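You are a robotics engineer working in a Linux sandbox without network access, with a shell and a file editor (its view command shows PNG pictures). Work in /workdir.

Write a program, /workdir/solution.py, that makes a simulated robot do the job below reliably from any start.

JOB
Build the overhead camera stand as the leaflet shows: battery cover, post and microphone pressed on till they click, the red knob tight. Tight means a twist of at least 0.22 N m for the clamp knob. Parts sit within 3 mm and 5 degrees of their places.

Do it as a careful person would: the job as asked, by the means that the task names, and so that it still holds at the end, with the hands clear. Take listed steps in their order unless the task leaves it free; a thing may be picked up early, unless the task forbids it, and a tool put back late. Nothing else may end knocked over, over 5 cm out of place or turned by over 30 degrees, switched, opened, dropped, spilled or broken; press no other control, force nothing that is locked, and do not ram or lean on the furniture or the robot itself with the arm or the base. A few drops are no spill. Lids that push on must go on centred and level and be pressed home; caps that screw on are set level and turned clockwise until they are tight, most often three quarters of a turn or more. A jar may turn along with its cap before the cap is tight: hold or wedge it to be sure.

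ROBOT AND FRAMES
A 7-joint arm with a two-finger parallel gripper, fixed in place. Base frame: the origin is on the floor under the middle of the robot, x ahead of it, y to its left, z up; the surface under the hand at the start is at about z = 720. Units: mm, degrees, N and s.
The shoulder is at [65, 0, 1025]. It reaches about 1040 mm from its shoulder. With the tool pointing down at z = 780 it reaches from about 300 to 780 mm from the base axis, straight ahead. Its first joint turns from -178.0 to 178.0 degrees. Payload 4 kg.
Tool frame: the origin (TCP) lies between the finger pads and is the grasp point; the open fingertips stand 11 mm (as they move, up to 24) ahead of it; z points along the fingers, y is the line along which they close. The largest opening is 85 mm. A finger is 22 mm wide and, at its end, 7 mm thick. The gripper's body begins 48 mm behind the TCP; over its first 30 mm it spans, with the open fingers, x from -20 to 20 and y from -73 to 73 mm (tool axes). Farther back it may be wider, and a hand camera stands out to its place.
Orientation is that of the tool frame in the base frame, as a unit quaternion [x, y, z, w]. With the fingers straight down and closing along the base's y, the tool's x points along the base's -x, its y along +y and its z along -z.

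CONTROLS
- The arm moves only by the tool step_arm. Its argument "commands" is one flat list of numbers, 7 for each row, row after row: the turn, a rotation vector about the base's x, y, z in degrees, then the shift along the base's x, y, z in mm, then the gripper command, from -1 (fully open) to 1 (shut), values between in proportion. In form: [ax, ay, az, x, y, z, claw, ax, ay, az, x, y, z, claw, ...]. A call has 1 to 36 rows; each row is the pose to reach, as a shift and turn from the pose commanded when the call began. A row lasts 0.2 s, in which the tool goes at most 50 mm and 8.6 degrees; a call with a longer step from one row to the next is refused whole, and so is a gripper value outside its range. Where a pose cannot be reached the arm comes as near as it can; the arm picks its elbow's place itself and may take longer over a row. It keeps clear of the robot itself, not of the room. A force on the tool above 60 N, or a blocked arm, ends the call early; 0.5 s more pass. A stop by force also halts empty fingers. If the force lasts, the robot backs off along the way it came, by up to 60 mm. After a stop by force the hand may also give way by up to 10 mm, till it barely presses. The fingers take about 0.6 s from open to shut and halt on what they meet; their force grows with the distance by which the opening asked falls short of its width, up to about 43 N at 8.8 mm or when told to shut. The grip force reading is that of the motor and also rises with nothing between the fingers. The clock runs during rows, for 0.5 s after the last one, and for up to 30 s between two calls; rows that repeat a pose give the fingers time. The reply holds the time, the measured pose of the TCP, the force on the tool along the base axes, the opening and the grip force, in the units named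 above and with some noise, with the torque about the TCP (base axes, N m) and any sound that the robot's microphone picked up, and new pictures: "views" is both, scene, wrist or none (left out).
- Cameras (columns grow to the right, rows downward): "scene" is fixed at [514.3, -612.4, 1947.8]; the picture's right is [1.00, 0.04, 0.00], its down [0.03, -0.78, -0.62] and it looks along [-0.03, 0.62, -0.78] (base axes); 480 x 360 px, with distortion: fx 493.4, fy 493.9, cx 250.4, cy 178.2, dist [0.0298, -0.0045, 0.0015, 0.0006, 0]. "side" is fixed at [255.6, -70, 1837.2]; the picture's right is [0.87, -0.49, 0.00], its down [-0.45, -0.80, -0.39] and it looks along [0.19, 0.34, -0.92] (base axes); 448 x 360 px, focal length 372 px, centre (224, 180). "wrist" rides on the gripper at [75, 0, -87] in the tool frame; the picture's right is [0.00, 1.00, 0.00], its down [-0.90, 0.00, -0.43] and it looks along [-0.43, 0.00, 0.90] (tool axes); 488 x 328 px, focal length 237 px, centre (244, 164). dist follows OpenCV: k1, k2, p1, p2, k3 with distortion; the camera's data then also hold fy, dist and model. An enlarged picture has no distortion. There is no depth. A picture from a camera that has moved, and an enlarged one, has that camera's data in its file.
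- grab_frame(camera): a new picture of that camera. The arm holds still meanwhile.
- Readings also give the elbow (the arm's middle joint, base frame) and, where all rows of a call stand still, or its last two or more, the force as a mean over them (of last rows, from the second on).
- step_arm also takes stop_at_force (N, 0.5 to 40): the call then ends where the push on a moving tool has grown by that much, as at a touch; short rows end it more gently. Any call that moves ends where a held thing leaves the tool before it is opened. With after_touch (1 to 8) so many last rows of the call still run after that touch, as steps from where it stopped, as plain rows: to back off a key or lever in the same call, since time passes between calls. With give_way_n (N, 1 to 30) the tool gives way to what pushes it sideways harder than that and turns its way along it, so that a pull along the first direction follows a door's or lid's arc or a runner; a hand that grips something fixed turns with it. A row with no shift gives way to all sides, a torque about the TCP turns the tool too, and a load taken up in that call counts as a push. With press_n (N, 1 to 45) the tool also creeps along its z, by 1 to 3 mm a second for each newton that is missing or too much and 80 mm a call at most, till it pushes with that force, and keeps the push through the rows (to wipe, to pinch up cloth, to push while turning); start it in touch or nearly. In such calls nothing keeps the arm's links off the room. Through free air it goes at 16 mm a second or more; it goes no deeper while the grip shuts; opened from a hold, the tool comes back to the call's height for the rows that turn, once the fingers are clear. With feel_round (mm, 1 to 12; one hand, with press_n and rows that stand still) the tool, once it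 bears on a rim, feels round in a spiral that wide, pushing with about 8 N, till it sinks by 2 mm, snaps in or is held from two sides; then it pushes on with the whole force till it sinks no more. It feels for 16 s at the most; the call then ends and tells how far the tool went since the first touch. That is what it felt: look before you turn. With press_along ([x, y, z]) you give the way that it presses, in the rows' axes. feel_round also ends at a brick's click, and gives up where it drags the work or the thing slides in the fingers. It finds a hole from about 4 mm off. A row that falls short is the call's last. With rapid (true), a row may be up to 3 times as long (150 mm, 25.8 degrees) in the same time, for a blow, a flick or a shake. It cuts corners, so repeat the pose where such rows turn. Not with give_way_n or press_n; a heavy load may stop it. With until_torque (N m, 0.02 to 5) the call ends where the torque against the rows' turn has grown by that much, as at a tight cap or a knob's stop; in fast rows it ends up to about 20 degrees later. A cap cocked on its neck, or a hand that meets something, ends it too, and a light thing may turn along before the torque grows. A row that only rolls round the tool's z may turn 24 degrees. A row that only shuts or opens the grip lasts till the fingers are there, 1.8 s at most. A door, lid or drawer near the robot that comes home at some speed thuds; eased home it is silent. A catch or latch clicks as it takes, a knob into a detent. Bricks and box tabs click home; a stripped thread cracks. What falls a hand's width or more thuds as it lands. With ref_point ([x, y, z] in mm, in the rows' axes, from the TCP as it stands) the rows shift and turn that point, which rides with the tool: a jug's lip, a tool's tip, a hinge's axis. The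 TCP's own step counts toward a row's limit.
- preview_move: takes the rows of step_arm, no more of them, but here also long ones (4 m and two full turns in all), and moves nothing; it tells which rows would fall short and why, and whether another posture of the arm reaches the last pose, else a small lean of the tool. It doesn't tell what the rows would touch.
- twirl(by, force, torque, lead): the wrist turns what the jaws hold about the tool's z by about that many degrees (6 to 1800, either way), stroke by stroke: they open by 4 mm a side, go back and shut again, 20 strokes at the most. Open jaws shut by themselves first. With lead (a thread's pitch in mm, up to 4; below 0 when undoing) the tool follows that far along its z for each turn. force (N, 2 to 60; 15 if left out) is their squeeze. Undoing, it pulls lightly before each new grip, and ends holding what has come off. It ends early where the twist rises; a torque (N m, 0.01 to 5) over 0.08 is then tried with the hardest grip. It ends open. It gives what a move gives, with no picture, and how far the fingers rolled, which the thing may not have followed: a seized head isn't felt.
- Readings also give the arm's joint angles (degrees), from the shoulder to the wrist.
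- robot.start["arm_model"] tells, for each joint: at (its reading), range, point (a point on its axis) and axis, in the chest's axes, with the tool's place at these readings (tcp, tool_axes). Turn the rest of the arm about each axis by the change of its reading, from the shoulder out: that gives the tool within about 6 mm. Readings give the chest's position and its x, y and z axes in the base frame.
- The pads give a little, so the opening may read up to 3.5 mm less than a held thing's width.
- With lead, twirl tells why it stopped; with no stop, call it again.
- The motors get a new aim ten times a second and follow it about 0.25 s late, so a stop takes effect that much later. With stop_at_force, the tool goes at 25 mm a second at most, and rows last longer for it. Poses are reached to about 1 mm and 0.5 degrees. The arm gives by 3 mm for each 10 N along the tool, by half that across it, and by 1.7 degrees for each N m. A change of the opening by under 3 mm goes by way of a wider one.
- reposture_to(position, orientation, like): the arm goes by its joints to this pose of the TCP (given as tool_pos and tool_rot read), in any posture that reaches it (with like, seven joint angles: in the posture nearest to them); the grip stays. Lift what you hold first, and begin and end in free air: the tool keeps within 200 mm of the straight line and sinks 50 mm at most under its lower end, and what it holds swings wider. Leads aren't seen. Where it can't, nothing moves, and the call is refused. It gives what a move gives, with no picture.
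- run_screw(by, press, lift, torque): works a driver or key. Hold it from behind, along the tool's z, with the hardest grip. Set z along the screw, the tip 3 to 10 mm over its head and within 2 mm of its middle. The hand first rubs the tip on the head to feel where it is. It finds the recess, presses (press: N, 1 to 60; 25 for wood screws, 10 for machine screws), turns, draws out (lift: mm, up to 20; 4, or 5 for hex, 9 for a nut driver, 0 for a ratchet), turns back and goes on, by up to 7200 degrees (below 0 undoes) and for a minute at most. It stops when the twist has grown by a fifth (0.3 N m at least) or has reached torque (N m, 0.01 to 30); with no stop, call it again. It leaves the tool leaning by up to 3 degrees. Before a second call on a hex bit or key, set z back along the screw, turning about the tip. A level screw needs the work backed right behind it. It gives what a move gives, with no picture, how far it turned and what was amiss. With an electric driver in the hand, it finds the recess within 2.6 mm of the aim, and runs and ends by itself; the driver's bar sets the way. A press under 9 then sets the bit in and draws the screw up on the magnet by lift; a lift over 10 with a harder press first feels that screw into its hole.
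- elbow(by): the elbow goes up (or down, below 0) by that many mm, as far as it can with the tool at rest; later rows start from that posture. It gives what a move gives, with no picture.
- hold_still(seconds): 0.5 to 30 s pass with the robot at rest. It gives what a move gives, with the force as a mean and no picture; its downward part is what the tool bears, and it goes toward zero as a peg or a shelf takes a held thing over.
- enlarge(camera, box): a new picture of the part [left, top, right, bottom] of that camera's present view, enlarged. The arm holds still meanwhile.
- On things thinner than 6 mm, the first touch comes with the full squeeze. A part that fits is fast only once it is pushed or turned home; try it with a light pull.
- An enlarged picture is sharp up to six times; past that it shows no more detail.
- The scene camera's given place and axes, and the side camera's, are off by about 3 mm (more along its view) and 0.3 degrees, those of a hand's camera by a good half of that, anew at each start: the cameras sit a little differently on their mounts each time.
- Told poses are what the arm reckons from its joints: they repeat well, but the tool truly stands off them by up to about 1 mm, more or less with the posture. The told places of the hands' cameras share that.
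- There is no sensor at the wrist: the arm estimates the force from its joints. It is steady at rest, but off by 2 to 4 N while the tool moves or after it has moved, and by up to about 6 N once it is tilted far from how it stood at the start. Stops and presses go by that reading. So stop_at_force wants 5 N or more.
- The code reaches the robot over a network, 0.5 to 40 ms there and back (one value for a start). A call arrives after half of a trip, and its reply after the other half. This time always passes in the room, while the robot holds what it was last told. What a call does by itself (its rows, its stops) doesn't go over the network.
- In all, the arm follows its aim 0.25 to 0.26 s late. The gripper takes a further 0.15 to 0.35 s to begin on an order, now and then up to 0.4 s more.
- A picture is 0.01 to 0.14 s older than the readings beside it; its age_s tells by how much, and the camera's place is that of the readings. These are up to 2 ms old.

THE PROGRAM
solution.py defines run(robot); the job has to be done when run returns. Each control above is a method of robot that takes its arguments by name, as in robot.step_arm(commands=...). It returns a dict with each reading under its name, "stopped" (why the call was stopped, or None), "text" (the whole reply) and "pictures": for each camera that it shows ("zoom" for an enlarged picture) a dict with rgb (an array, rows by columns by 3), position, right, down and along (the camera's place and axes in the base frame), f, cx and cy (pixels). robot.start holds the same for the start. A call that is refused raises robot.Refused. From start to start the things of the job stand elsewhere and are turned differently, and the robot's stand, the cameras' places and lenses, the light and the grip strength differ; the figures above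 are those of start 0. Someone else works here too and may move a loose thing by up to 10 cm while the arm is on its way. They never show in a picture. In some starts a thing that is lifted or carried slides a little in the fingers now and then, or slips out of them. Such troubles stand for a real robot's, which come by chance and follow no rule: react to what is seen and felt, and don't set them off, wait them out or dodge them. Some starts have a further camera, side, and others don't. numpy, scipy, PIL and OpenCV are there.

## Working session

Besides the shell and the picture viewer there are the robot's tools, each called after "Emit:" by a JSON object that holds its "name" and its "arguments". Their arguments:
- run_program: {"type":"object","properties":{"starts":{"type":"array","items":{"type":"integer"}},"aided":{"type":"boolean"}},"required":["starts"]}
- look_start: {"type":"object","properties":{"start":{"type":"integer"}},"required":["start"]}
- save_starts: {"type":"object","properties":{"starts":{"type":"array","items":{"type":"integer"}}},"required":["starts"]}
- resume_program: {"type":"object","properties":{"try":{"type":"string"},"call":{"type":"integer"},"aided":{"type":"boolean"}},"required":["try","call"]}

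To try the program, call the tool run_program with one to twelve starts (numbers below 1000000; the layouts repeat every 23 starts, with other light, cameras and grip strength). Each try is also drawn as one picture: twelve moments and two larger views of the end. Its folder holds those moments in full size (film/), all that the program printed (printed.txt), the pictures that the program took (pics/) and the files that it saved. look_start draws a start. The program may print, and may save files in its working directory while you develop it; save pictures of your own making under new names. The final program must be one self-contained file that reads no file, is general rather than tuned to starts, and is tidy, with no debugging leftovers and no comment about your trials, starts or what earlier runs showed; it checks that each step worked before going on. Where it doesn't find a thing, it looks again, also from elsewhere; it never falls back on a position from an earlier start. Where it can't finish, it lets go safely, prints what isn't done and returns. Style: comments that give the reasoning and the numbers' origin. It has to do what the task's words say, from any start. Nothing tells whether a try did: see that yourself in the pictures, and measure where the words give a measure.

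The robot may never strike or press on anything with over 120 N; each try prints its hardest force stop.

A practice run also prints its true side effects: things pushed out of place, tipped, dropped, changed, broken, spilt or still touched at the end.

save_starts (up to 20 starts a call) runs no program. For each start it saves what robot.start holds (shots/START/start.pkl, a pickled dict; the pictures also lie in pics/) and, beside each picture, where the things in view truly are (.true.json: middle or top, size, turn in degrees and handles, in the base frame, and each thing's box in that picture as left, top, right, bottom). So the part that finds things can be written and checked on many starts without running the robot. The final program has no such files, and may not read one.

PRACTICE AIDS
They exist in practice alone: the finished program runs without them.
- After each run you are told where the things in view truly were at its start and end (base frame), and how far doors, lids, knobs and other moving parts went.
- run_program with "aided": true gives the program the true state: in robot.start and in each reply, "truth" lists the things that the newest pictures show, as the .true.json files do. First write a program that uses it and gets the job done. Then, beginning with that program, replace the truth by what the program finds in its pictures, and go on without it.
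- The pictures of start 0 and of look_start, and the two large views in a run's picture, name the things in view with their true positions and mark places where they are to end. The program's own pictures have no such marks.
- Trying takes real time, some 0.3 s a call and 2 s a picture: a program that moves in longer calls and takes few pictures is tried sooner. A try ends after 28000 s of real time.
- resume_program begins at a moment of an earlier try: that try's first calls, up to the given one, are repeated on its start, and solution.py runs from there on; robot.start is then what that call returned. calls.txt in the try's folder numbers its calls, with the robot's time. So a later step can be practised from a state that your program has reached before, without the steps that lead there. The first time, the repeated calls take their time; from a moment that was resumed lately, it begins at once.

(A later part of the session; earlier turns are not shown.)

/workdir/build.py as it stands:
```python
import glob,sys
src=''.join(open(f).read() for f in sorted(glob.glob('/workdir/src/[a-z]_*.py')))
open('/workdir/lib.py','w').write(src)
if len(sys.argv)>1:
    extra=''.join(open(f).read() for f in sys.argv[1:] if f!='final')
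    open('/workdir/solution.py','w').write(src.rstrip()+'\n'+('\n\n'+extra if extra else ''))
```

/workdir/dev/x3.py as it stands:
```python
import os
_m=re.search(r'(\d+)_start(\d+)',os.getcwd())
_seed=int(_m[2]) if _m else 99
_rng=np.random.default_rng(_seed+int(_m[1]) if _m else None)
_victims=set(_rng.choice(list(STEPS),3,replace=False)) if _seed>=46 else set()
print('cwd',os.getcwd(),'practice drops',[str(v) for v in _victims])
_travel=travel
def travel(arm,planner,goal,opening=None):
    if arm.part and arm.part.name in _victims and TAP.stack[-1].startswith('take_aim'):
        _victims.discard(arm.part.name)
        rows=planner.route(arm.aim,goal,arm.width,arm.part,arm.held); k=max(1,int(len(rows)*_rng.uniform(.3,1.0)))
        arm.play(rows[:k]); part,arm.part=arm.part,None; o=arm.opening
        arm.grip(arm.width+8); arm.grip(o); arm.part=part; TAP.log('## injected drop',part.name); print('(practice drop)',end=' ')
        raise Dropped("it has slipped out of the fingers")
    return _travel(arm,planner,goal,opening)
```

```bash
cd /workdir && cat src/e_arm.py src/g_eyes.py
```

```text
# --------------------------------------------------------------------- arm

SHOULDER = np.array([65.0, 0.0, 1025.0])
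UPPER_ARM, FOREARM, WRIST_TO_TOOL = 421.0, 314.0, 309.5  # between the joints of arm_model
FULL_OPENING = 85
TOUCH = 6.0  # N; the force reading is off by up to 4 N on a moving arm
PADS = shift(z=12)  # in the tool frame: about where they bear on a part
DOWNWARD = turn(x=180)  # the tool pointing down, with its camera toward +x


def posture(tool):
    """With the elbow up: the distance from shoulder to wrist, the elbow's height, the wrist's
    bend (joint 6; below zero if bent upward) and its roll (joint 7; zero with the camera on the far side)."""
    out = tool[:3, 3] - WRIST_TO_TOOL * tool[:3, 2] - SHOULDER
    stretch = np.linalg.norm(out)
    rise = np.degrees(np.arcsin(out[2] / stretch))

    def corner(near, far):
        return np.degrees(np.arccos(np.clip((near ** 2 + stretch ** 2 - far ** 2) / (2 * near * stretch), -1, 1)))

    elbow = SHOULDER[2] + UPPER_ARM * np.sin(np.radians(rise + corner(UPPER_ARM, FOREARM)))
    forearm, _, above = (turn(z=heading(out)) @ turn(y=corner(FOREARM, UPPER_ARM) - rise))[:3, :3].T @ tool[:3, :3]
    # With a straight wrist, joints 5 and 7 can trade their turns; a little bias settles that.
    return stretch, elbow, angle(forearm, UP) * -np.sign(above[2]), heading(forearm + 0.25 * above)


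def in_reach(tool, spare=1.0):
    """Inside the joints' ranges (735 mm stretched out, 117 and 175 degrees) and off the robot's own
    column, with a wrist that needn't flip. A goal keeps something to spare, to give the way there some play."""
    stretch, _, bend, roll = posture(tool)
    column = min(np.hypot(*(tool[:2, 3] - back * tool[:2, 2] - SHOULDER[:2])) for back in (0, WRIST_TO_TOOL))
    return (255 + 15 * spare < stretch < 730 - 8 * spare and -12 + 10 * spare < bend < 115 - 6 * spare
            and abs(roll) < 170 - (22 if bend > 25 else 60) * spare and column > 170 + 30 * spare)


def straight(a, b, shares):
    """Poses on the straight way from a to b."""
    rotation, translation = turn_between(a, b), (b - a)[:3, 3]
    return [nudged(a, a[:3, 3], share * rotation, share * translation) for share in shares]


def swung(a, b, shares):
    """Poses on an arc round the shoulder from a to b. The hand rolls the way
    round that doesn't pass the end of the last joint."""
    ends = []
    for pose in (a, b):
        bearing = heading(pose[:3, 3] - SHOULDER)
        local = turn(z=-bearing) @ shift(*-SHOULDER) @ pose
        lean, roll = swing(-UP, local[:3, 2]), posture(pose)[3]
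        yaw = roll + wrapped(heading((turn(*-lean) @ local)[:3, 0]) - roll)
        ends.append(np.r_[bearing, local[:3, 3], lean, yaw])
    mixes = [ends[0] + share * (ends[1] - ends[0]) for share in shares]
    return [shift(*SHOULDER) @ turn(z=m[0]) @ shift(*m[1:4]) @ turn(*m[4:7]) @ turn(z=m[7]) @ DOWNWARD for m in mixes]


def effort(a, b, stride=45.0):
    """Roughly the rows that it takes from a to b. The tool may turn 8.6 degrees in a row; if the
    last joint has to turn faster than that, the arm helps it by swinging its elbow far aside."""
    turning = max(abs(posture(a)[3] - posture(b)[3]), np.linalg.norm(turn_between(a, b)))
    return max(np.linalg.norm((b - a)[:3, 3]) / stride, turning / 8)


def stepped(a, b, stride, way=straight):
    """The way from a to b in equal rows of at most `stride` mm."""
    rough = way(a, b, np.linspace(0, 1, 7))
    count = int(6 * max(effort(p, q, stride) for p, q in zip(rough, rough[1:]))) + 1
    return way(a, b, np.arange(1, count + 1) / count)


class Arm:
    """Moves the robot and keeps its newest readings."""

    def __init__(self, robot):
        self.robot, self.reading = robot, robot.start
        self.aim = self.pose  # rows count from the pose last commanded, not from the one reached
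        self.opening = FULL_OPENING
        self.clicked = self.popped = False  # the last sound of a catch was a click; one has let go
        self.part, self.held = None, None  # what the fingers hold, and its pose in the tool frame

    @property
    def pose(self):
        pose = shift(*self.reading["tool_pos"])
        pose[:3, :3] = Rotation.from_quat(self.reading["tool_rot"]).as_matrix()
        return pose

    @property
    def width(self):
        return int(np.clip(round(self.reading["width"]), 0, FULL_OPENING))

    def play(self, poses, **options):
        """One row for each pose. Gives why it was stopped, or None."""
        claw = 1 - 2 * self.opening / FULL_OPENING
        alarms = 0
        while poses:
            some, width = poses[:36], self.width
            rows = [[*turn_between(self.aim, p), *(p - self.aim)[:3, 3], claw] for p in some]
            self.reading = self.robot.step_arm(commands=np.round(rows, 4).ravel().tolist(), **options)
            for sound in re.findall("snap|pop", str(self.reading.get("heard"))):
                self.clicked, self.popped = sound == "snap", self.popped or sound == "pop"
            stop = self.reading["stopped"] or next((key for key in self.reading if "out of reach" in key), None)
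            self.aim = self.pose if stop else some[-1]
            row = re.search(r"row (\d+): the held thing left", stop or "")
            # After a stop the fingers may ease off for a moment; no force then tells nothing.
            slack = self.width <= width + 1 and self.reading["finger_force"] < 0.5
            # A slip in the last rows stops nothing: only the shut fingers tell of it.
            if self.part and (self.width < 3 or row and (slack or self.width < width - 4)):
                raise Dropped("it has slipped out of the fingers")
            if not stop:
                poses = poses[36:]
                continue
            alarms += 1
            if not row or alarms > 8:
                return stop
            # It is still there: a hold as light as the foam's sets off that stop by itself.
            poses = stepped(self.aim, poses[int(row[1]) - 1], 20) + poses[int(row[1]):]
        return None

    def go(self, pose, stride=20.0, **options):
        return self.play(stepped(self.aim, pose, stride), **options)

    def trim(self):
        """In free air: makes the next move take out what the last one missed. The miss
        (up to 1 mm) depends on the direction, so this helps if the move goes on the same way."""
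        self.aim = self.pose

    def roll(self, by):
        """Turns about the tool's z: clockwise from above, when that points down."""
        count = int(abs(by) / 9) + 1
        self.play([self.aim @ turn(z=by * k / count) for k in range(1, count + 1)])

    def raise_elbow(self):
        """The arm lets its elbow drift aside; the reach is reckoned for an elbow that is up."""
        if self.reading["elbow"][2] < posture(self.aim)[1] - 20:
            self.reading = self.robot.elbow(by=200)
            self.trim()

    def untangle(self):
        """High up and in free air: goes by the joints into the plain posture, pointing down."""
        bearing = heading(self.aim[:3, 3] - SHOULDER)
        upright = Rotation.from_matrix((turn(z=bearing) @ DOWNWARD)[:3, :3]).as_quat()
        self.reading = self.robot.reposture_to(position=self.aim[:3, 3].tolist(), orientation=upright.tolist(),
                                               like=[bearing, 20, 0, 90, 0, 70, 0])
        self.trim()

    def grip(self, opening):
        self.opening = min(opening, FULL_OPENING)
        # The fingers may start 0.75 s late; a stop meanwhile leaves them halfway.
        if self.play([self.aim] * 2):
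            self.play([self.aim] * 2)


# ----------------------------------------------------------------- looking

YAWS = range(-140, 141, 20)  # of the hand, for a look


def travel(arm, planner, goal, opening=None):
    """Takes the hand through free air to the goal, changing its opening on the way."""
    def arrives(pose):
        stop = arm.play(planner.route(arm.aim, pose, widest, arm.part, arm.held))
        if stop and "out of reach" not in stop:
            raise Setback(stop)
        if np.linalg.norm(arm.reading["wrist_force"]) > 2.5 * TOUCH:
            planner.bench.snags.append(pose)
            arm.go(shift(z=60) @ arm.aim, 10)
            raise Setback("the hand has come down on something")
        arm.raise_elbow()
        return np.linalg.norm((arm.pose - pose)[:3, 3]) < 4 and np.linalg.norm(turn_between(arm.pose, pose)) < 2

    arm.opening = arm.opening if opening is None else opening
    widest = max(arm.width, arm.opening)
    if not (arrives(goal) or arrives(goal)):
        arrives(overhead(goal))
        arm.untangle()
        if not arrives(goal):
            raise Setback("the arm falls short")


def overhead(pose):
    """A resting pose in that direction, with room to swing: 400 mm up, at half the arm's reach."""
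    return shift(*SHOULDER[:2], BOARD_TOP + 400) @ turn(z=heading(pose[:3, 3] - SHOULDER)) @ shift(380) @ DOWNWARD


class Eyes:
    """Takes pictures with the hand camera and keeps the bench up to date."""

    def __init__(self, robot, arm):
        self.robot, self.arm = robot, arm
        self.lens = robot.grab_frame(camera="wrist")["pictures"]["wrist"]
        self.mount = inverse(arm.pose) @ camera_pose(self.lens)
        self.mount_error = np.eye(4)
        self.grey = self.bench = None

    def picture(self, points, margin):
        """An enlarged view of the points, with that many millimetres round them."""
        lens, tool = self.lens, self.arm.pose
        size = np.array(lens["rgb"].shape[1::-1])
        seen = carry(inverse(tool @ self.mount), points)
        scale = lens["f"] / np.maximum(seen[:, 2:], 30)
        low, high = ((seen[:, :2] - margin) * scale).min(0), ((seen[:, :2] + margin) * scale).max(0)
        half = np.clip(((high - low) / size).max(), 1 / 6, 1) * size / 2  # sharp up to six times
        middle = np.clip((low + high) / 2 + (lens["cx"], lens["cy"]), half, size - half)
        box = np.clip(np.r_[middle - half, middle + half], 0, np.r_[size, size]).tolist()
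        picture = self.robot.enlarge(camera="wrist", box=box)["pictures"]["zoom"]
        view = View(picture, camera_pose(picture) @ self.mount_error, [(fingers(self.arm.width), tool)])
        view.grey = view.grey if self.grey is None else self.grey
        return view

    def look(self, points, margin, distance, count, yaws=YAWS, along=(0, 0, 0)):
        """Views of the points from up to `count` sides."""
        arm, planner, views = self.arm, Planner(self.bench), []
        for _ in range(count):
            tool = planner.viewpoint(arm.aim, arm.width, self.mount[:3, 3], points, distance, views, yaws, along)
            if tool is not None:
                travel(arm, planner, tool)
                views.append(self.picture(points, margin))
        return views

    def find_bench(self):
        """Finds board and leaflet with the fixed cameras; if the arm hides them, it is swung aside."""
        arm, views = self.arm, []
        cameras = [name for name in self.robot.start["pictures"] if name != "wrist"]
        # Higher than anything on the table, and with the last joint in the middle of its range.
        arm.play(straight(arm.aim, shift(z=max(BOARD_TOP + 320 - arm.aim[2, 3], 0)) @ arm.aim, np.linspace(0, 1, 8)))
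        arm.roll(arm.reading["joint angles"][6])
        arm.raise_elbow()
        for aside in (0, -35, 70):
            arm.play(stepped(arm.aim, nudged(arm.aim, SHOULDER, aside * UP), 45, swung))
            for name in cameras:
                height, width = self.robot.start["pictures"][name]["rgb"].shape[:2]
                picture = self.robot.enlarge(camera=name, box=[0, 0, width, height])["pictures"]["zoom"]
                views.insert(cameras.index(name), View(picture, camera_pose(picture)))
            board = find_workplace(views)
            leaflet = None if board is None else find_leaflet(views, board)
            if leaflet is not None:
                self.bench = Bench(board, leaflet)
                return
        raise Setback("the board and the leaflet are nowhere to be seen")

    def calibrate(self):
        """The hand camera sits up to 3 mm and 0.3 degrees off its told place. Seen with
        the hand turned four ways, the base only stays put for the right correction."""
        bench = self.bench
        corners = carry(bench.base, oblong(130, 80, 12))
        views = [view for yaw in (-130, -45, 45, 130) for view in self.look(corners, 25, 360, 1, [yaw])]
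        if len(views) < 2:
            raise Setback("the base is out of the hand's reach")
        base = fit(BASE, bench.base, views, (0.01, 0.01, 2, 10, 10, 0.1), 25)
        told = views[0].pose
        for reach in (8, 3):
            base = fit(BASE, base, views, (0.05, 0.05, 1, 4, 4, 0.5), reach, mount_spread=np.repeat((0.15, 1.5), 3))
        if match(BASE, base, views) < GONE:
            raise Setback("the base isn't where the fixed cameras show it")
        self.mount_error = inverse(told) @ views[0].pose
        bench.base, bench.board = base, shift(*base[:3, 3]) @ turn(z=heading(base[:3, 0])) @ inverse(BASE_ON_BOARD)

    def find_base(self):
        """Looks where the base stands now, as it too is loose."""
        bench = self.bench
        views = self.look(carry(bench.base, oblong(130, 80, 12)), 100, 450, 2)
        offsets = grid((-132, 132), (-132, 132), 6).reshape(-1, 3)
        tries = [scan(BASE, bench.base @ turn(z=yaw), offsets, views, 3) for yaw in range(-46, 47, 2)]
        _, rough = max(tries, key=lambda t: t[0])
        found = []
        for pose in (bench.base, rough):
            bench.move_base(pose)
            pose = fit(BASE, pose, views, (0.01, 0.01, 1.5, 5, 5, 0.1), 8, bench.things(BASE))
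            found.append((match(BASE, pose, views, bench.things(BASE)), pose))
        bench.move_base(max(found, key=lambda t: t[0])[1])

    def survey(self, yaws=YAWS):
        """Looks over the board and the table round it, high enough to pass over any part."""
        bench, views = self.bench, []
        stations = [(x, -70) for x in range(-490, 491, 140)] + [(x, 140) for x in range(490, -491, -140)]
        areas = [carry(bench.board, circle(150, 0, x, y)[::6]) for x, y in stations]
        first = np.argmin([np.linalg.norm(area.mean(0) - self.arm.aim[:3, 3]) for area in areas])
        for area in areas[first:] + areas[:first]:
            views += self.look(area, 0, 420, 1, yaws)
        self.grey = bench.grey(views)
        for view in views:
            view.grey = self.grey
        bench.board = fit(BOARD, bench.board, views, (0.01, 0.01, 0.3, 2, 2, 0.1), 5, bench.things(BOARD))
        bench.leaflet = fit(LEAFLET, bench.leaflet, views, (0.01, 0.01, 1.5, 8, 8, 0.1), 15)
        for part in bench.review(views):
            self.look_closely(part)

    def look_round(self, spot):
        """Looks from two sides at all within 15 cm of the spot: as far as a thing is moved, and its own size."""
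        area = circle(150, self.bench.board[2, 3], *spot[:2])[::6]
        for part in self.bench.review(self.look(area, 0, 400, 2)):
            self.look_closely(part)

    def check_neighbours(self, part):
        """Are the loose parts round this one still there, as far as they show from here?
        If not, the hand goes to look for them. Says whether it has stayed."""
        bench = self.bench
        middle = bench.middle(part)
        near = [other for other in bench.loose() if 0 < np.linalg.norm(bench.middle(other) - middle) < 160]
        gone = bench.strike_off(near, [self.picture(middle[None], 500)]) if near else []
        for other in gone:
            self.look_round(bench.last_seen[other])
        return not gone

    def look_closely(self, part):
        """Measures a loose part in close views. Says whether it was there."""
        bench, model = self.bench, part.model
        for _ in range(3):
            expected = bench.middle(part)
            pose = bench.poses[part]
            lying = abs(pose[2, 2]) < 0.9  # then it takes a look at its ends to tell which is which
            views = self.look(carry(pose, model.skin.dots[::7]), 20, 250 + model.radius / 2, 2 + lying,
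                              along=pose[:3, 2] * lying)
            score, pose = bench.refined(part, pose, views)
            if score < SURE:
                score, pose = max((score, pose), bench.search(part, views), key=lambda t: t[0])
            if score < GONE:
                break
            if score > FOUND:
                bench.poses[part] = pose
                # A part that was far off may be cut off in these views.
                if np.linalg.norm(bench.middle(part) - expected) < 12:
                    return True
        bench.lose(part)
        return False

    def locate(self, part):
        """Finds a part: where it was last seen, else near there, else anywhere on the table."""
        bench = self.bench

        def found():
            return part in bench.poses and self.look_closely(part)

        if found():
            return
        if part in bench.last_seen:
            self.look_round(bench.last_seen[part])
            if found():
                return
        # With the hand turned to either side, the camera sees past things and glare shifts.
        for yaws in ((60, 90), (-60, -90)):
            self.survey(yaws)
            if found():
                return
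        raise Setback("it is nowhere to be seen")

    def look_at_host(self, host, mouth):
        """Updates the pose of what the held part goes on (None: the base), above all near these points."""
        arm, bench = self.arm, self.bench
        views = [self.picture(mouth, 30), self.picture(mouth, 120)]
        others = bench.things(host or BASE) + [(arm.part.model, arm.pose @ arm.held)]
        there = shift(*mouth.mean(0))
        if not host:
            pose = fit(BASE, bench.base, views, (0.02, 0.02, 0.5, 1.5, 1.5, 0.2), 4, others)
        elif STEPS[host.name].clicks:
            # Its catch holds it true to the base. Farther off than 2 mm, the edges
            # of the parts that are slid over it would pass for its own.
            seat = bench.seat(STEPS[host.name])
            pose = fit(host.model, seat, views, (0.1, 0.1, 1, 0.7, 0.7, 0.2), 2, others, there)
        else:
            pose = fit(host.model, bench.poses[host], views, (0.3, 0.3, 0.5, 1, 1, 0.2), 4, others, there)
        if match(host.model if host else BASE, pose, views, others) < FOUND:
            raise Setback("its place isn't where it was")
        if host:
            bench.poses[host] = pose
        else:
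            bench.move_base(pose)

    def look_at_held(self):
        """Updates the held part's pose, which changes if it slides. Raises if it is gone."""
        arm = self.arm
        model, tool, others = arm.part.model, arm.pose, self.bench.things()
        if model is FOAM:
            model = squashed(FOAM, arm.reading["width"] + 0.4)  # the pads give that much
        before = tool @ arm.held
        views = [self.picture(carry(before, model.corners), 14)]
        # The pads square and centre it; it can only slide along them and swivel between them.
        pads = tool @ PADS
        pose = fit(model, before, views, (0.3, 1, 0.3, 0.5, 0.3, 0.5), 2.5, others, pads)
        score = match(model, pose, views, others)
        # The farther a pose is from the one expected, the better it has to match.
        guesses = [(before, 1.15)]
        if score < SURE:
            slides = grid((-21, 21), (-21, 30), 3).reshape(-1, 3)[:, [0, 2, 1]] @ tool[:3, :3].T
            swivels = [nudged(before, pads[:3, 3], swivel * tool[:3, 1]) for swivel in range(-48, 49, 4)]
            guesses.append((max((scan(model, p, slides, views, 1.6) for p in swivels), key=lambda t: t[0])[1], 1.3))
        for guess, handicap in guesses:
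            slid = fit(model, guess, views, (0.3, 4, 0.3, 2, 0.3, 3), 6, others, pads)
            slid_score = match(model, slid, views, others)
            if slid_score > handicap * score:
                pose, score = slid, slid_score
        if score < GONE and arm.reading["finger_force"] > 10 and arm.width > 10:
            raise Setback("it can't be made out in the fingers")
        if score < GONE:
            raise Dropped("it is no longer between the fingers")
        arm.held = inverse(tool) @ pose
```

```bash
cd /workdir && sed -n 1,300p src/h_build.py
```

```text
# ---------------------------------------------------------------- building

# Where to try next after landing on a rim, in the tool's x and y. The holes have about
# 1 mm of play, and the camera's slanting view is least sure along x.
MISSES = [(0, 0), (0, 0), (0.9, 0), (-0.9, 0), (0, 0.9), (0, -0.9), (1.8, 0), (-1.8, 0)]
PUSH = 5.5  # mm past a touch; the arm gives 1 mm for about 2 N, and a catch takes 5 N
TIGHT = 0.4  # N m; the 0.22 asked for, and three times the error of the reading


class Screwing:
    """Turns the knob on its stud, stroke by stroke. Unless the knob is pushed down meanwhile, the twist
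    lifts the post out of its catch. A stop by torque would let that push off, so the end is felt for in steps."""

    RUN = 360 * THREAD_LENGTH / THREAD_PITCH

    def __init__(self, arm):
        self.arm, self.tight = arm, False
        grip = Grip(arm.part, 0, 0, arm.part.top, arm.part.depth)
        self.centred = arm.aim @ arm.held @ turn(z=heading(inverse(arm.held)[:2, 0])) @ grip.tool
        self.askew = inverse(self.centred) @ arm.aim  # till the first new grip
        self.turned = self.wound = 0.0  # the knob in all, and the wrist
        # The last joint has to stay within 140 degrees of its middle.
        self.first, self.last = arm.reading["joint angles"][6] + np.array([-140, 140])
        self.strains = []

    def pose(self, height):
        sunk = THREAD_PITCH * min(self.turned, self.RUN + 360) / 360
        return shift(z=height - sunk) @ self.centred @ turn(z=self.wound) @ self.askew

    def twist(self, by):
        """Turns on, and says whether that seems to have taken more than the turns before."""
        arm, rows, count = self.arm, [self.pose(-PUSH)], int(abs(by) / 8) + 1
        for _ in range(count):
            self.turned += by / count
            self.wound += by / count
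            rows.append(self.pose(-PUSH))
        if arm.play(rows):
            left = turn_between(rows[-1], arm.aim)[2]
            left = (left + 10) % 360 - 10 if by > 0 else left
            self.turned, self.wound = self.turned - left, self.wound - left
        # Two rough measures: the reading, and how far the arm gives (1.7 degrees for each N m).
        self.strains.append(0.3 * arm.reading["moment"][2] + 0.7 * turn_between(arm.aim, arm.pose)[2] / 1.7)
        return self.strains[-1] - np.median(self.strains) > 0.2

    def open(self):
        """Lets go, and gives the twist that the knob had. The torque reading has an offset
        that only holds still while the arm does, so that is what the reading loses."""
        holding = self.arm.reading["moment"][2]
        self.arm.grip(48)
        return holding - self.arm.reading["moment"][2]

    def shut(self):
        self.arm.go(self.pose(0), 6)
        self.arm.grip(0)
        if self.arm.width < 30:
            raise Dropped("it has come off the stud")

    def ease(self):
        """From a grip on the knob to an open hand, a quarter turn back."""
        self.tight = False
        self.twist(-90)
        self.open()

    def tighten(self):
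        """From a grip on the knob to an open hand. Notes whether it was measured as tight."""
        torques = [0.0]
        while True:
            free_run = self.RUN - 330 - self.turned  # the thread may take up to a turn early
            if torques[-1] > 0.15:
                self.twist((TIGHT + 0.1 - torques[-1]) / 0.018)  # the twist grows by 0.018 N m a degree
            elif free_run > 1:
                self.twist(min(self.last - self.wound, free_run))
            else:
                while self.wound < self.last and not self.twist(10):
                    pass
            torques.append(self.open())
            self.askew = np.eye(4)
            # Weak fingers may slip on the knob a little short of the aim.
            if torques[-1] > TIGHT or sum(torque > 0.15 for torque in torques) > 8 or self.turned > 2 * self.RUN:
                self.tight = max(torques) > TIGHT - 0.1
                return
            if self.wound > self.last - 30:
                self.arm.go(self.pose(0))
                self.arm.roll(self.first - self.wound)
                self.wound = self.first
            self.shut()


class Builder:
    """Does the steps."""

    def __init__(self, robot):
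        self.arm = Arm(robot)
        self.eyes = Eyes(robot, self.arm)
        self.screwing = None  # the knob's, once that is on its stud
        self.flaws = {}  # what may be amiss with parts that are built in, and whether it is

    @property
    def bench(self):
        return self.eyes.bench

    def landing(self, step):
        return self.bench.seat(step) @ shift(z=step.bears)

    def pick(self, part, grip):
        arm, bench, model = self.arm, self.bench, part.model
        pose = bench.poses[part]
        ready = pose @ grip.tool @ shift(z=-grip.standoff)
        travel(arm, Planner(bench), ready, grip.opening)
        # A last look, since someone may have moved a thing while the hand was on its way.
        if not self.eyes.check_neighbours(part):
            travel(arm, Planner(bench), ready)
        views, others = [self.eyes.picture(carry(pose, model.corners), 12)], bench.things(part)
        pose = fit(model, pose, views, (0.1, 0.1, 0.7, 1.5, 1.5, 0.2), 4, others)
        if match(model, pose, views, others) < GONE:
            raise Setback("it has been moved")
        bench.poses[part] = pose
        tool = pose @ grip.tool
        stop = arm.go(tool @ shift(z=-grip.standoff / 2), 5, stop_at_force=1.5 * TOUCH)
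        if not stop:
            arm.trim()
            stop = arm.go(tool, 4, stop_at_force=1.5 * TOUCH)
        if stop:
            bench.snags.append(tool)
            arm.go(tool @ shift(z=-grip.standoff))
            raise Setback("the fingers met something on the way in")
        # The foam takes 2 N for a squeeze of 5 mm, which is many times its weight.
        squeeze = 5 if model is FOAM else 0
        arm.grip(grip.width - squeeze if squeeze else 0)
        if abs(arm.width + squeeze - grip.width) > 4:
            arm.grip(grip.opening)
            arm.go(tool @ shift(z=-grip.standoff))
            raise Setback("the fingers didn't close on it")
        arm.part, arm.held = part, inverse(arm.pose) @ bench.poses.pop(part)
        arm.held[1, 3] = inverse(grip.tool)[1, 3]
        if not part.sides:  # told with its y between the pads
            arm.held = arm.held @ turn(z=heading(arm.held[1, :2]) - 90)
        stop = arm.go(shift(*grip.lift) @ arm.aim, 8)
        if stop:
            raise Setback(stop)

    def hand_over(self):
        """From here on the held part counts as standing where it is."""
        arm = self.arm
        if arm.part:
            self.bench.poses[arm.part] = arm.pose @ arm.held
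            arm.part = arm.held = None

    def release(self, standoff):
        """Opens a little and backs the hand off along its fingers."""
        arm, before, rocks = self.arm, self.arm.pose, 0
        self.hand_over()
        arm.grip(arm.width + 14)
        # If a pad stays caught on a fitted part, opening pulls the hand aside. It is rocked free, gently at first.
        while abs((inverse(before) @ arm.pose)[1, 3]) > 2 and rocks < 4:
            rocks += 1
            swivels = rocks * np.array([1, 2, 2, 1, 0, -1, -2, -2, -1, 0])
            arm.play([before @ PADS @ turn(y=swivel) @ inverse(PADS) for swivel in swivels])
        arm.go(arm.aim @ shift(z=-standoff), 15)
        if rocks:
            self.eyes.find_base()
            self.secure()

    def set_down(self, tilt=0):
        """Stands the held part on a free spot."""
        arm = self.arm
        for _ in range(3):
            planner = Planner(self.bench, spare=0.2)
            for _ in range(2):  # once more there, in case it has slid on the way
                self.eyes.look_at_held()
                spots = planner.free_spots(arm.part, carry(arm.pose @ arm.held, arm.part.model.middle))
                tool = planner.placing(arm.part, arm.held, arm.width, tilt, spots, arm.aim)
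                if tool is None:
                    raise Setback("there is no way to set it down")
                travel(arm, planner, shift(z=60) @ tool)  # the rest by touch, should a thing have been put there
            if not arm.go(shift(z=8) @ tool, 4, stop_at_force=TOUCH):
                arm.trim()
                arm.go(tool, 2, stop_at_force=TOUCH)
                return self.release(60)
            self.bench.snags.append(tool)
            arm.go(shift(z=90) @ tool)
        raise Setback("something is in the way at every free spot")

    def stand_up(self, part, spare=1.0):
        """Moves a part to a free spot, upright or on the way to that. Says whether it could be gripped."""
        grip, tilt = Planner(self.bench, part, spare).righting(part)
        if grip:
            self.pick(part, grip)
            self.set_down(tilt)
        return grip is not None

    def shove(self, part):
        """Pushes a part out of a tight spot with the shut fingertips. Says whether there was a way to."""
        arm = self.arm
        tool, way = Planner(self.bench, part, spare=0.5).shoving(part)
        if tool is None:
            return False
        travel(arm, Planner(self.bench), tool @ shift(z=-60), 0)
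        self.bench.snags.append(tool)  # should this not help, it is no use doing it again
        if not arm.go(tool, 4, stop_at_force=1.5 * TOUCH):
            arm.go(shift(*way) @ tool, 4, stop_at_force=1.5 * TOUCH)
            self.bench.poses[part] = shift(*(arm.aim - tool)[:3, 3] - 4 * unit(way)) @ self.bench.poses[part]
            arm.go(shift(*-6 * unit(way)) @ arm.aim)
        arm.go(arm.aim @ shift(z=-60), 10)
        return True

    def make_room(self, part):
        """Moves the nearest loose part that can be in the open hand's way. Says whether there was one."""
        bench = self.bench

        def gap(other):
            return other.model.bulk.gap(part.model.skin, inverse(bench.poses[other]) @ bench.poses[part], 100)

        for other in sorted((p for p in bench.loose() if p is not part and gap(p) < 50), key=gap):
            self.eyes.locate(other)
            if self.stand_up(other):
                self.eyes.locate(other)
                return True
        return False

    def fetch(self, step):
        """Picks the step's part up the way it has to be held, standing it up first if need be."""
        part = step.part
        for moves in range(8):
            self.eyes.locate(part)
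            if moves > 2:  # two moves stand anything up, so it is this spot that is no good
                self.bench.snags.append(shift(*self.bench.middle(part)))
            for spare in (1.0, 0.3):  # the hand goes in by touch, so a close fit is worth a try
                grip = Planner(self.bench, part, spare).fitting_grip(step, self.landing(step))
                if grip:
                    return self.pick(part, grip)
                if self.stand_up(part, spare):
                    break
            else:
                if not (self.make_room(part) or self.shove(part)):
                    raise Setback("there is no room to grip it")
        raise Setback("it won't stand up")

    def take_aim(self, step):
        """Looks at the held part and its host from right beside the place, where the errors
        of arm and camera are the same for both. Gives the tool's pose with the part landed."""
        arm, bench, planner = self.arm, self.bench, Planner(self.bench, spare=0.4)
        spin = planner.fitting_spin(step, self.landing(step), arm.held, arm.width)
        if spin is None:
            raise Setback("the hand has no room at its place")
        mouth = carry(self.landing(step), circle(16, step.entries[-1])[::4])
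        over = shift(z=step.entries[0]) @ self.landing(step) @ turn(z=spin) @ inverse(arm.held)
        options = []
        for offset in itertools.product((0, -30, -55), (0, -45, 45), (-18, -45, -75)):
            tool = over @ shift(*offset)
            if in_reach(tool) and planner.room(tool, arm.width, arm.part, arm.held) > 10:
                screens = Bulk(planner.things + [(fingers(arm.width), tool), (arm.part.model, tool @ arm.held)])
                hidden = screens.hides(mouth + 2 * UP, (tool @ self.eyes.mount)[:3, 3]).any(0).mean()
                options.append((hidden + np.linalg.norm(offset) / 250, tool))
        if not options:
            raise Setback("the hand has no room over its place")
        travel(arm, planner, min(options, key=lambda o: o[0])[1])
        self.eyes.look_at_host(step.host, mouth)
        self.eyes.look_at_held()
        home = self.landing(step) @ turn(z=spin) @ inverse(arm.held)
        # Pushed in aslant, a part would swivel on between the pads; held by its stud, the post would spin.
        if (angle(home[:3, 2], -UP) > 12 or arm.width < min(arm.part.widths) - 8
                or not Planner(bench, spare=0.4).can_fit(step, home, arm.width)):
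            raise Setback("it has slid too far in the fingers")
        return home

    def lower(self, step, home):
        """Lowers the part by touch, creeping at each rim. Says whether it got all the way down."""
        arm = self.arm
        top = step.entries[0] + 4
        travel(arm, Planner(self.bench), shift(z=top + 16) @ home)
        for height in (top + 8, top):
            arm.go(shift(z=height) @ home, 4)
            arm.trim()
        arm.clicked = False
        heights = [top]
        while heights[-1] > 0.5:
            # A stop comes 0.25 s late: 1 mm a row keeps a landing under 10 N.
            careful = any(-3 < heights[-1] - rim < 7 for rim in (*step.entries, -2))
            heights.append(max(heights[-1] - (1 if careful else 4), 0.5))
        arm.play([shift(z=height) @ home for height in heights], stop_at_force=TOUCH)
        left = (arm.pose - home)[2, 3]
        if 2.5 < left < step.entries[-1] - 4:  # it is in, and merely rubs
            arm.go(shift(z=0.5 - left) @ arm.aim, 1.5, stop_at_force=2 * TOUCH)
            left = (arm.pose - home)[2, 3]
        if left > 2.5 and not arm.clicked:
            arm.go(shift(z=top + 14 - left) @ arm.aim, 10)
            return False
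        return True

    def press(self):
        """Presses the held part till its catch clicks, with 20 N at most: beyond that it slides in the fingers."""
        arm, start = self.arm, self.arm.aim
        for depth in (4.5, 7, 10):
            arm.go(shift(z=-depth) @ start, 1.5)
            if arm.clicked:
                break
        arm.go(shift(z=-2) @ start)
        return arm.clicked
```

```bash
cd /workdir && sed -n 301,600p src/h_build.py
```

```text
    def slide_on(self, step):
        """Takes the foam down the microphone. Let go on the tip, it would cock;
        squeezed by just under 2 mm, its hole is round enough and the pads still guide it."""
        self.hand_over()
        self.arm.grip(step.part.widths[0] - 1.8)
        self.arm.go(shift(z=2 - step.bears) @ self.arm.aim, 1.5, stop_at_force=2 * TOUCH)

    def push_on(self, part):
        """Presses on a fitted part's top with the shut fingertips."""
        arm, bench = self.arm, self.bench
        tool = Planner(bench, part, spare=0.4).from_above(bench.seat(STEPS[part.name]) @ shift(z=part.top), 0, 90)
        travel(arm, Planner(bench), shift(z=40) @ tool, 0)
        arm.go(shift(z=-PUSH) @ tool, 3, stop_at_force=2.5 * TOUCH)
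        arm.go(shift(z=30) @ tool, 8)

    def close_round(self, part, tips, width, leeway=0):
        """Sets a part straight: closes the fingers just to its width, with their tips at that pose."""
        arm, bench, opening = self.arm, self.bench, min(width + 35, FULL_OPENING)
        tips = tips @ shift(z=fingertips(width) - fingertips(opening))  # they come forward as they close
        tool = Planner(bench, part, spare=0.4).from_above(tips, opening, leeway)
        travel(arm, Planner(bench), shift(z=50) @ tool, opening)
        arm.go(shift(z=30) @ tool, 5)
        arm.trim()
        if not arm.go(tool, 4, stop_at_force=TOUCH):
            for play in (16, 8, 0.5, 14):  # in steps, so as not to fling it
                arm.grip(width + play)
        arm.go(shift(z=50) @ tool, 10)

    def work_down(self, step):
        """Pushes the foam home, and sets it straight if it has cocked. Gripped and
        pulled off for a new try, it would take the microphone along."""
        bench, part = self.bench, step.part
        for _ in range(3):
            seated = self.inspect(step)
            if not (seated or part in bench.poses and bench.over_seat(part, bench.middle(part))):
                return False
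            if not seated:
                cocked = inverse(bench.seat(step)) @ bench.poses[part]
                tips = shift(z=cocked[2, 3] + part.top - part.depth) @ turn(z=heading(cocked[:2, 2]) + 90)
                self.close_round(part, bench.seat(step) @ tips, part.widths[0], leeway=90)
            self.push_on(part)
            if seated:
                return True
        return self.inspect(step)

    def secure(self):
        """If a catch has been heard to let go, presses home all that are in, each by what stands on it."""
        built = self.bench.built
        for _ in range(3):
            if not self.arm.popped:
                break
            self.arm.popped = False
            for pile in (("cover",), ("knob", "post"), ("foam", "mic")):
                for part in [PARTS[name] for name in pile if PARTS[name] in built][:1]:
                    self.push_on(part)
        self.flaws["a catch keeps letting go"] = self.arm.popped

    def boom_line(self):
        """Where the boom belongs, whatever the post's play in its socket."""
        return self.bench.base @ STEPS["post"].place @ STEPS["boom"].place

    def boom_miss(self):
        """Measures the boom. Gives how far the camera's hole stands to the left of where it belongs."""
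        bench, boom = self.bench, PARTS["boom"]
        views = self.eyes.look(carry(self.boom_line(), BOOM.skin.dots[::7]), 20, 280, 2)
        bench.move_base(fit(BASE, bench.base, views, (0.02, 0.02, 0.5, 1.5, 1.5, 0.2), 4, bench.things(BASE)))
        pose, others = self.boom_line(), bench.things(boom)
        for reach in (12, 4):
            pose = fit(BOOM, pose, views, (0.5, 1, 3, 1, 1, 0.5), reach, others, pose)
        bench.poses[boom] = pose
        return (inverse(self.boom_line()) @ pose @ STEPS["camera"].place)[1, 3]

    def straighten_boom(self, lead):
        """Brings the boom's wide end into line, or that far to the left of it."""
        self.close_round(PARTS["boom"], self.boom_line() @ shift(125, lead, 2), 50)

    def take_knob(self):
        screwing = self.screwing
        moved = (self.bench.seat(STEPS["knob"]) - screwing.centred)[:2, 3]
        if np.linalg.norm(moved) > 2.5:  # more than two measures of one place differ by
            screwing.centred = shift(*moved) @ screwing.centred
        screwing.wound = screwing.first + 90
        travel(self.arm, Planner(self.bench), screwing.pose(40), 56)
        screwing.shut()

    def leave_knob(self):
        self.bench.poses[PARTS["knob"]] = self.bench.seat(STEPS["knob"])
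        self.arm.go(self.screwing.pose(40), 15)

    def clamp(self, step):
        """Screws the held knob tight."""
        self.screwing = Screwing(self.arm)
        self.hand_over()
        self.screwing.tighten()
        self.leave_knob()
        if not (self.screwing.tight or self.inspect(step)):
            raise Setback("its thread doesn't take")
        self.bench.built.append(step.part)
        # Of the 3 mm allowed, the camera's play in its hole takes up to 1 mm, and this measure's error 0.5.
        self.align(0.8)

    def align(self, tolerance):
        """The knob drags the boom round on its way down. If that ends out
        of line, the knob is eased by a quarter turn and the boom set straight."""
        lead = 1.3  # mm at the camera's hole: about as far as tightening again drags it
        for again in range(5):
            miss = self.boom_miss()
            self.flaws["the boom is out of line"] = abs(miss) > 2.5
            if abs(miss) < tolerance + 0.2 * again and self.screwing.tight or again == 4:
                return
            lead -= np.clip(miss / 2, -1, 1) if again else 0
            self.take_knob()
            self.screwing.ease()
            self.leave_knob()
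            try:
                self.straighten_boom(lead)
            finally:
                self.take_knob()
                self.screwing.tighten()
                self.leave_knob()

    def sits(self, step, views):
        """Do the views show the part in its place? If not, its likeliest pose near there is noted."""
        bench, part, model, seat = self.bench, step.part, step.part.model, self.bench.seat(step)
        if model in (BOOM, WASHER):  # till the knob is down, the boom hangs on the sleeve's edge
            seat = seat @ shift(z=1.5 if model is BOOM else 2.5) @ turn(y=5)
        others = bench.things(part)
        pose = fit(model, seat, views, (1, 1.5, 1, 0.7, 0.7, 0.7), 3 + model.radius / 15, others, seat)
        score = match(model, pose, views, others)
        free_score, free = bench.refined(part, seat, views)
        astray = (free_score > max(1.25 * score, FOUND)
                  and (np.linalg.norm((free - seat)[:3, 3]) > 3.5 or angle(free[:3, 2], seat[:3, 2]) > 8))
        if astray or score < GONE or np.linalg.norm((pose - seat)[:3, 3]) > 3.5:
            bench.lose(part)
            if free_score > GONE / 2:
                bench.poses[part] = free
            return False
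        return True

    def inspect(self, step):
        """Looks at a part's place from two sides. Says whether it sits there."""
        model, seat = step.part.model, self.bench.seat(step)
        self.bench.poses[step.part] = seat
        return self.sits(step, self.eyes.look(carry(seat, model.skin.dots[::7]), 20, 220 + model.radius / 2, 2))

    def settled(self, step):
        return self.work_down(step) if step.part.model is FOAM else self.inspect(step)

    def do(self, step):
        arm, part = self.arm, step.part
        self.fetch(step)
        if not any(self.lower(step, self.take_aim(step) @ shift(*miss)) for miss in MISSES):
            raise Setback("it won't go in")
        if part.model is KNOB:
            return self.clamp(step)
        if part.model is BOOM:
            arm.roll(-3)  # about as far as the knob will drag it the other way
        if part.model is FOAM:
            self.slide_on(step)
        clicked = step.clicks and self.press()
        self.release(part.depth + 25)
        self.bench.poses[part] = self.bench.seat(step)
        if step.clicks and not clicked:
            raise Setback("it hasn't clicked")
        # A catch only clicks with its part in place.
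        if not (clicked or self.settled(step)):
            raise Setback("it doesn't sit in its place")
        self.bench.built.append(part)

    def let_go(self):
        """Empties the hand without dropping anything: on a free spot, else on whatever is below."""
        arm, part = self.arm, self.arm.part
        for tilt in (0, 90, angle(arm.held[:3, 2], -UP)):
            try:
                return self.set_down(tilt)
            except Dropped:
                raise
            except Setback:
                continue
        arm.go(shift(z=BOARD_TOP - 12 - arm.aim[2, 3]) @ arm.aim, 4, stop_at_force=TOUCH)
        self.release(40)
        self.bench.lose(part)

    def back_off(self, least):
        """Raises the empty hand by at least that much, and till it is well clear, unless something is over it."""
        arm, planner = self.arm, Planner(self.bench)
        for risen in range(0, 180, 30):
            room, higher = planner.room(arm.aim, arm.width), shift(z=30) @ arm.aim
            if (room >= WIDE and risen >= least or planner.room(higher, arm.width) < min(room - 2, NARROW)
                    or arm.go(higher, 10)):
                break

    def recover(self, step, setback):
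        """Frees the hand after a setback and looks at what that may have changed."""
        arm, bench = self.arm, self.bench
        if arm.part and not isinstance(setback, Dropped):
            with contextlib.suppress(Dropped):
                self.let_go()
        fallen = arm.part
        if fallen:
            self.hand_over()
            bench.lose(fallen)
        # The fingers may still touch the part, or have shut on what it was going over.
        if fallen or arm.opening < arm.width - 3:
            arm.grip(arm.width + 12)
        self.back_off(60 if fallen else 0)
        self.eyes.find_base()
        # The foam clings to the microphone more firmly than the catch does.
        if step.part.model is FOAM and step.host in bench.built and not self.inspect(STEPS[step.host.name]):
            bench.built.remove(step.host)
        slid_in = fallen is step.part and bench.over_seat(fallen, bench.last_seen[fallen])
        if slid_in and not step.clicks and fallen.model is not KNOB and self.settled(step):
            bench.built.append(fallen)
        elif fallen:
            self.eyes.look_round(bench.last_seen[fallen])

    def complete(self, step):
        """Does a step, mending setbacks. Raises if they go on."""
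        setback = None
        for _ in range(8):
            try:
                if setback:
                    self.recover(step, setback)
                for part in (step.host, step.part):
                    if part and part not in self.bench.built:
                        self.do(STEPS[part.name])
                return self.secure()
            except (Setback, self.arm.robot.Refused) as trouble:
                setback = trouble
                print(f"{step.part.name}: {setback}")
        raise setback

    def check_stand(self):
        """Looks whether the boom is still in line, and the parts that merely rest on the stand still there."""
        bench = self.bench
        # Fitting them can swing the boom within the post's play, and as easily it goes back.
        if abs(self.boom_miss()) > 1.5:
            self.straighten_boom(0)
            self.align(2.5)
        self.secure()
        steps = [STEPS[name] for name in ("weight", "lamp", "camera", "foam")]
        dots = np.vstack([carry(bench.seat(step), step.part.model.skin.dots[::7]) for step in steps])
        views = self.eyes.look(dots, 10, 320, 3)
        for step in steps:
            if not (self.sits(step, views) or self.inspect(step)):
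                bench.built.remove(step.part)

    def build(self):
        eyes = self.eyes
        eyes.find_bench()
        eyes.calibrate()
        # No way is planned low over the bench while a part is unaccounted for, if looking again can help it.
        for yaws in (YAWS, (60, 90), (-60, -90)):
            if len(self.bench.poses) < len(PARTS):
                eyes.survey(yaws)
        for _ in range(3):
            if self.missing():
                for name in self.missing():
                    self.complete(STEPS[name])
                self.check_stand()

    def missing(self):
        return [name for name, step in STEPS.items() if not self.bench or step.part not in self.bench.built]

    def undone(self):
        """What is left to do, in words."""
        flaws = {**self.flaws, "the knob isn't tight": self.screwing and not self.screwing.tight}
        return [f"the {name} isn't in place" for name in self.missing()] + [flaw for flaw in flaws if flaws[flaw]]

    def withdraw(self):
        """Ends with the hand empty, open and well above everything."""
        with contextlib.suppress(Dropped):
            if self.arm.part:
                self.let_go()
        self.arm.part = None
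        travel(self.arm, Planner(self.bench), overhead(self.arm.aim))
        self.arm.grip(FULL_OPENING)


def run(robot):
    builder = Builder(robot)
    for task in (builder.build, builder.withdraw):
        try:
            task()
        except (Setback, robot.Refused) as setback:
            print("Gave up:", setback)
        if not builder.bench:
            break
    undone = builder.undone()
    print("Not done: " + "; ".join(undone) if undone else "The stand is built.")
```

```bash
cd /workdir && python3 build.py dev/trace.py dev/x3.py && python3 -m py_compile solution.py
```

```text
(no output)
```

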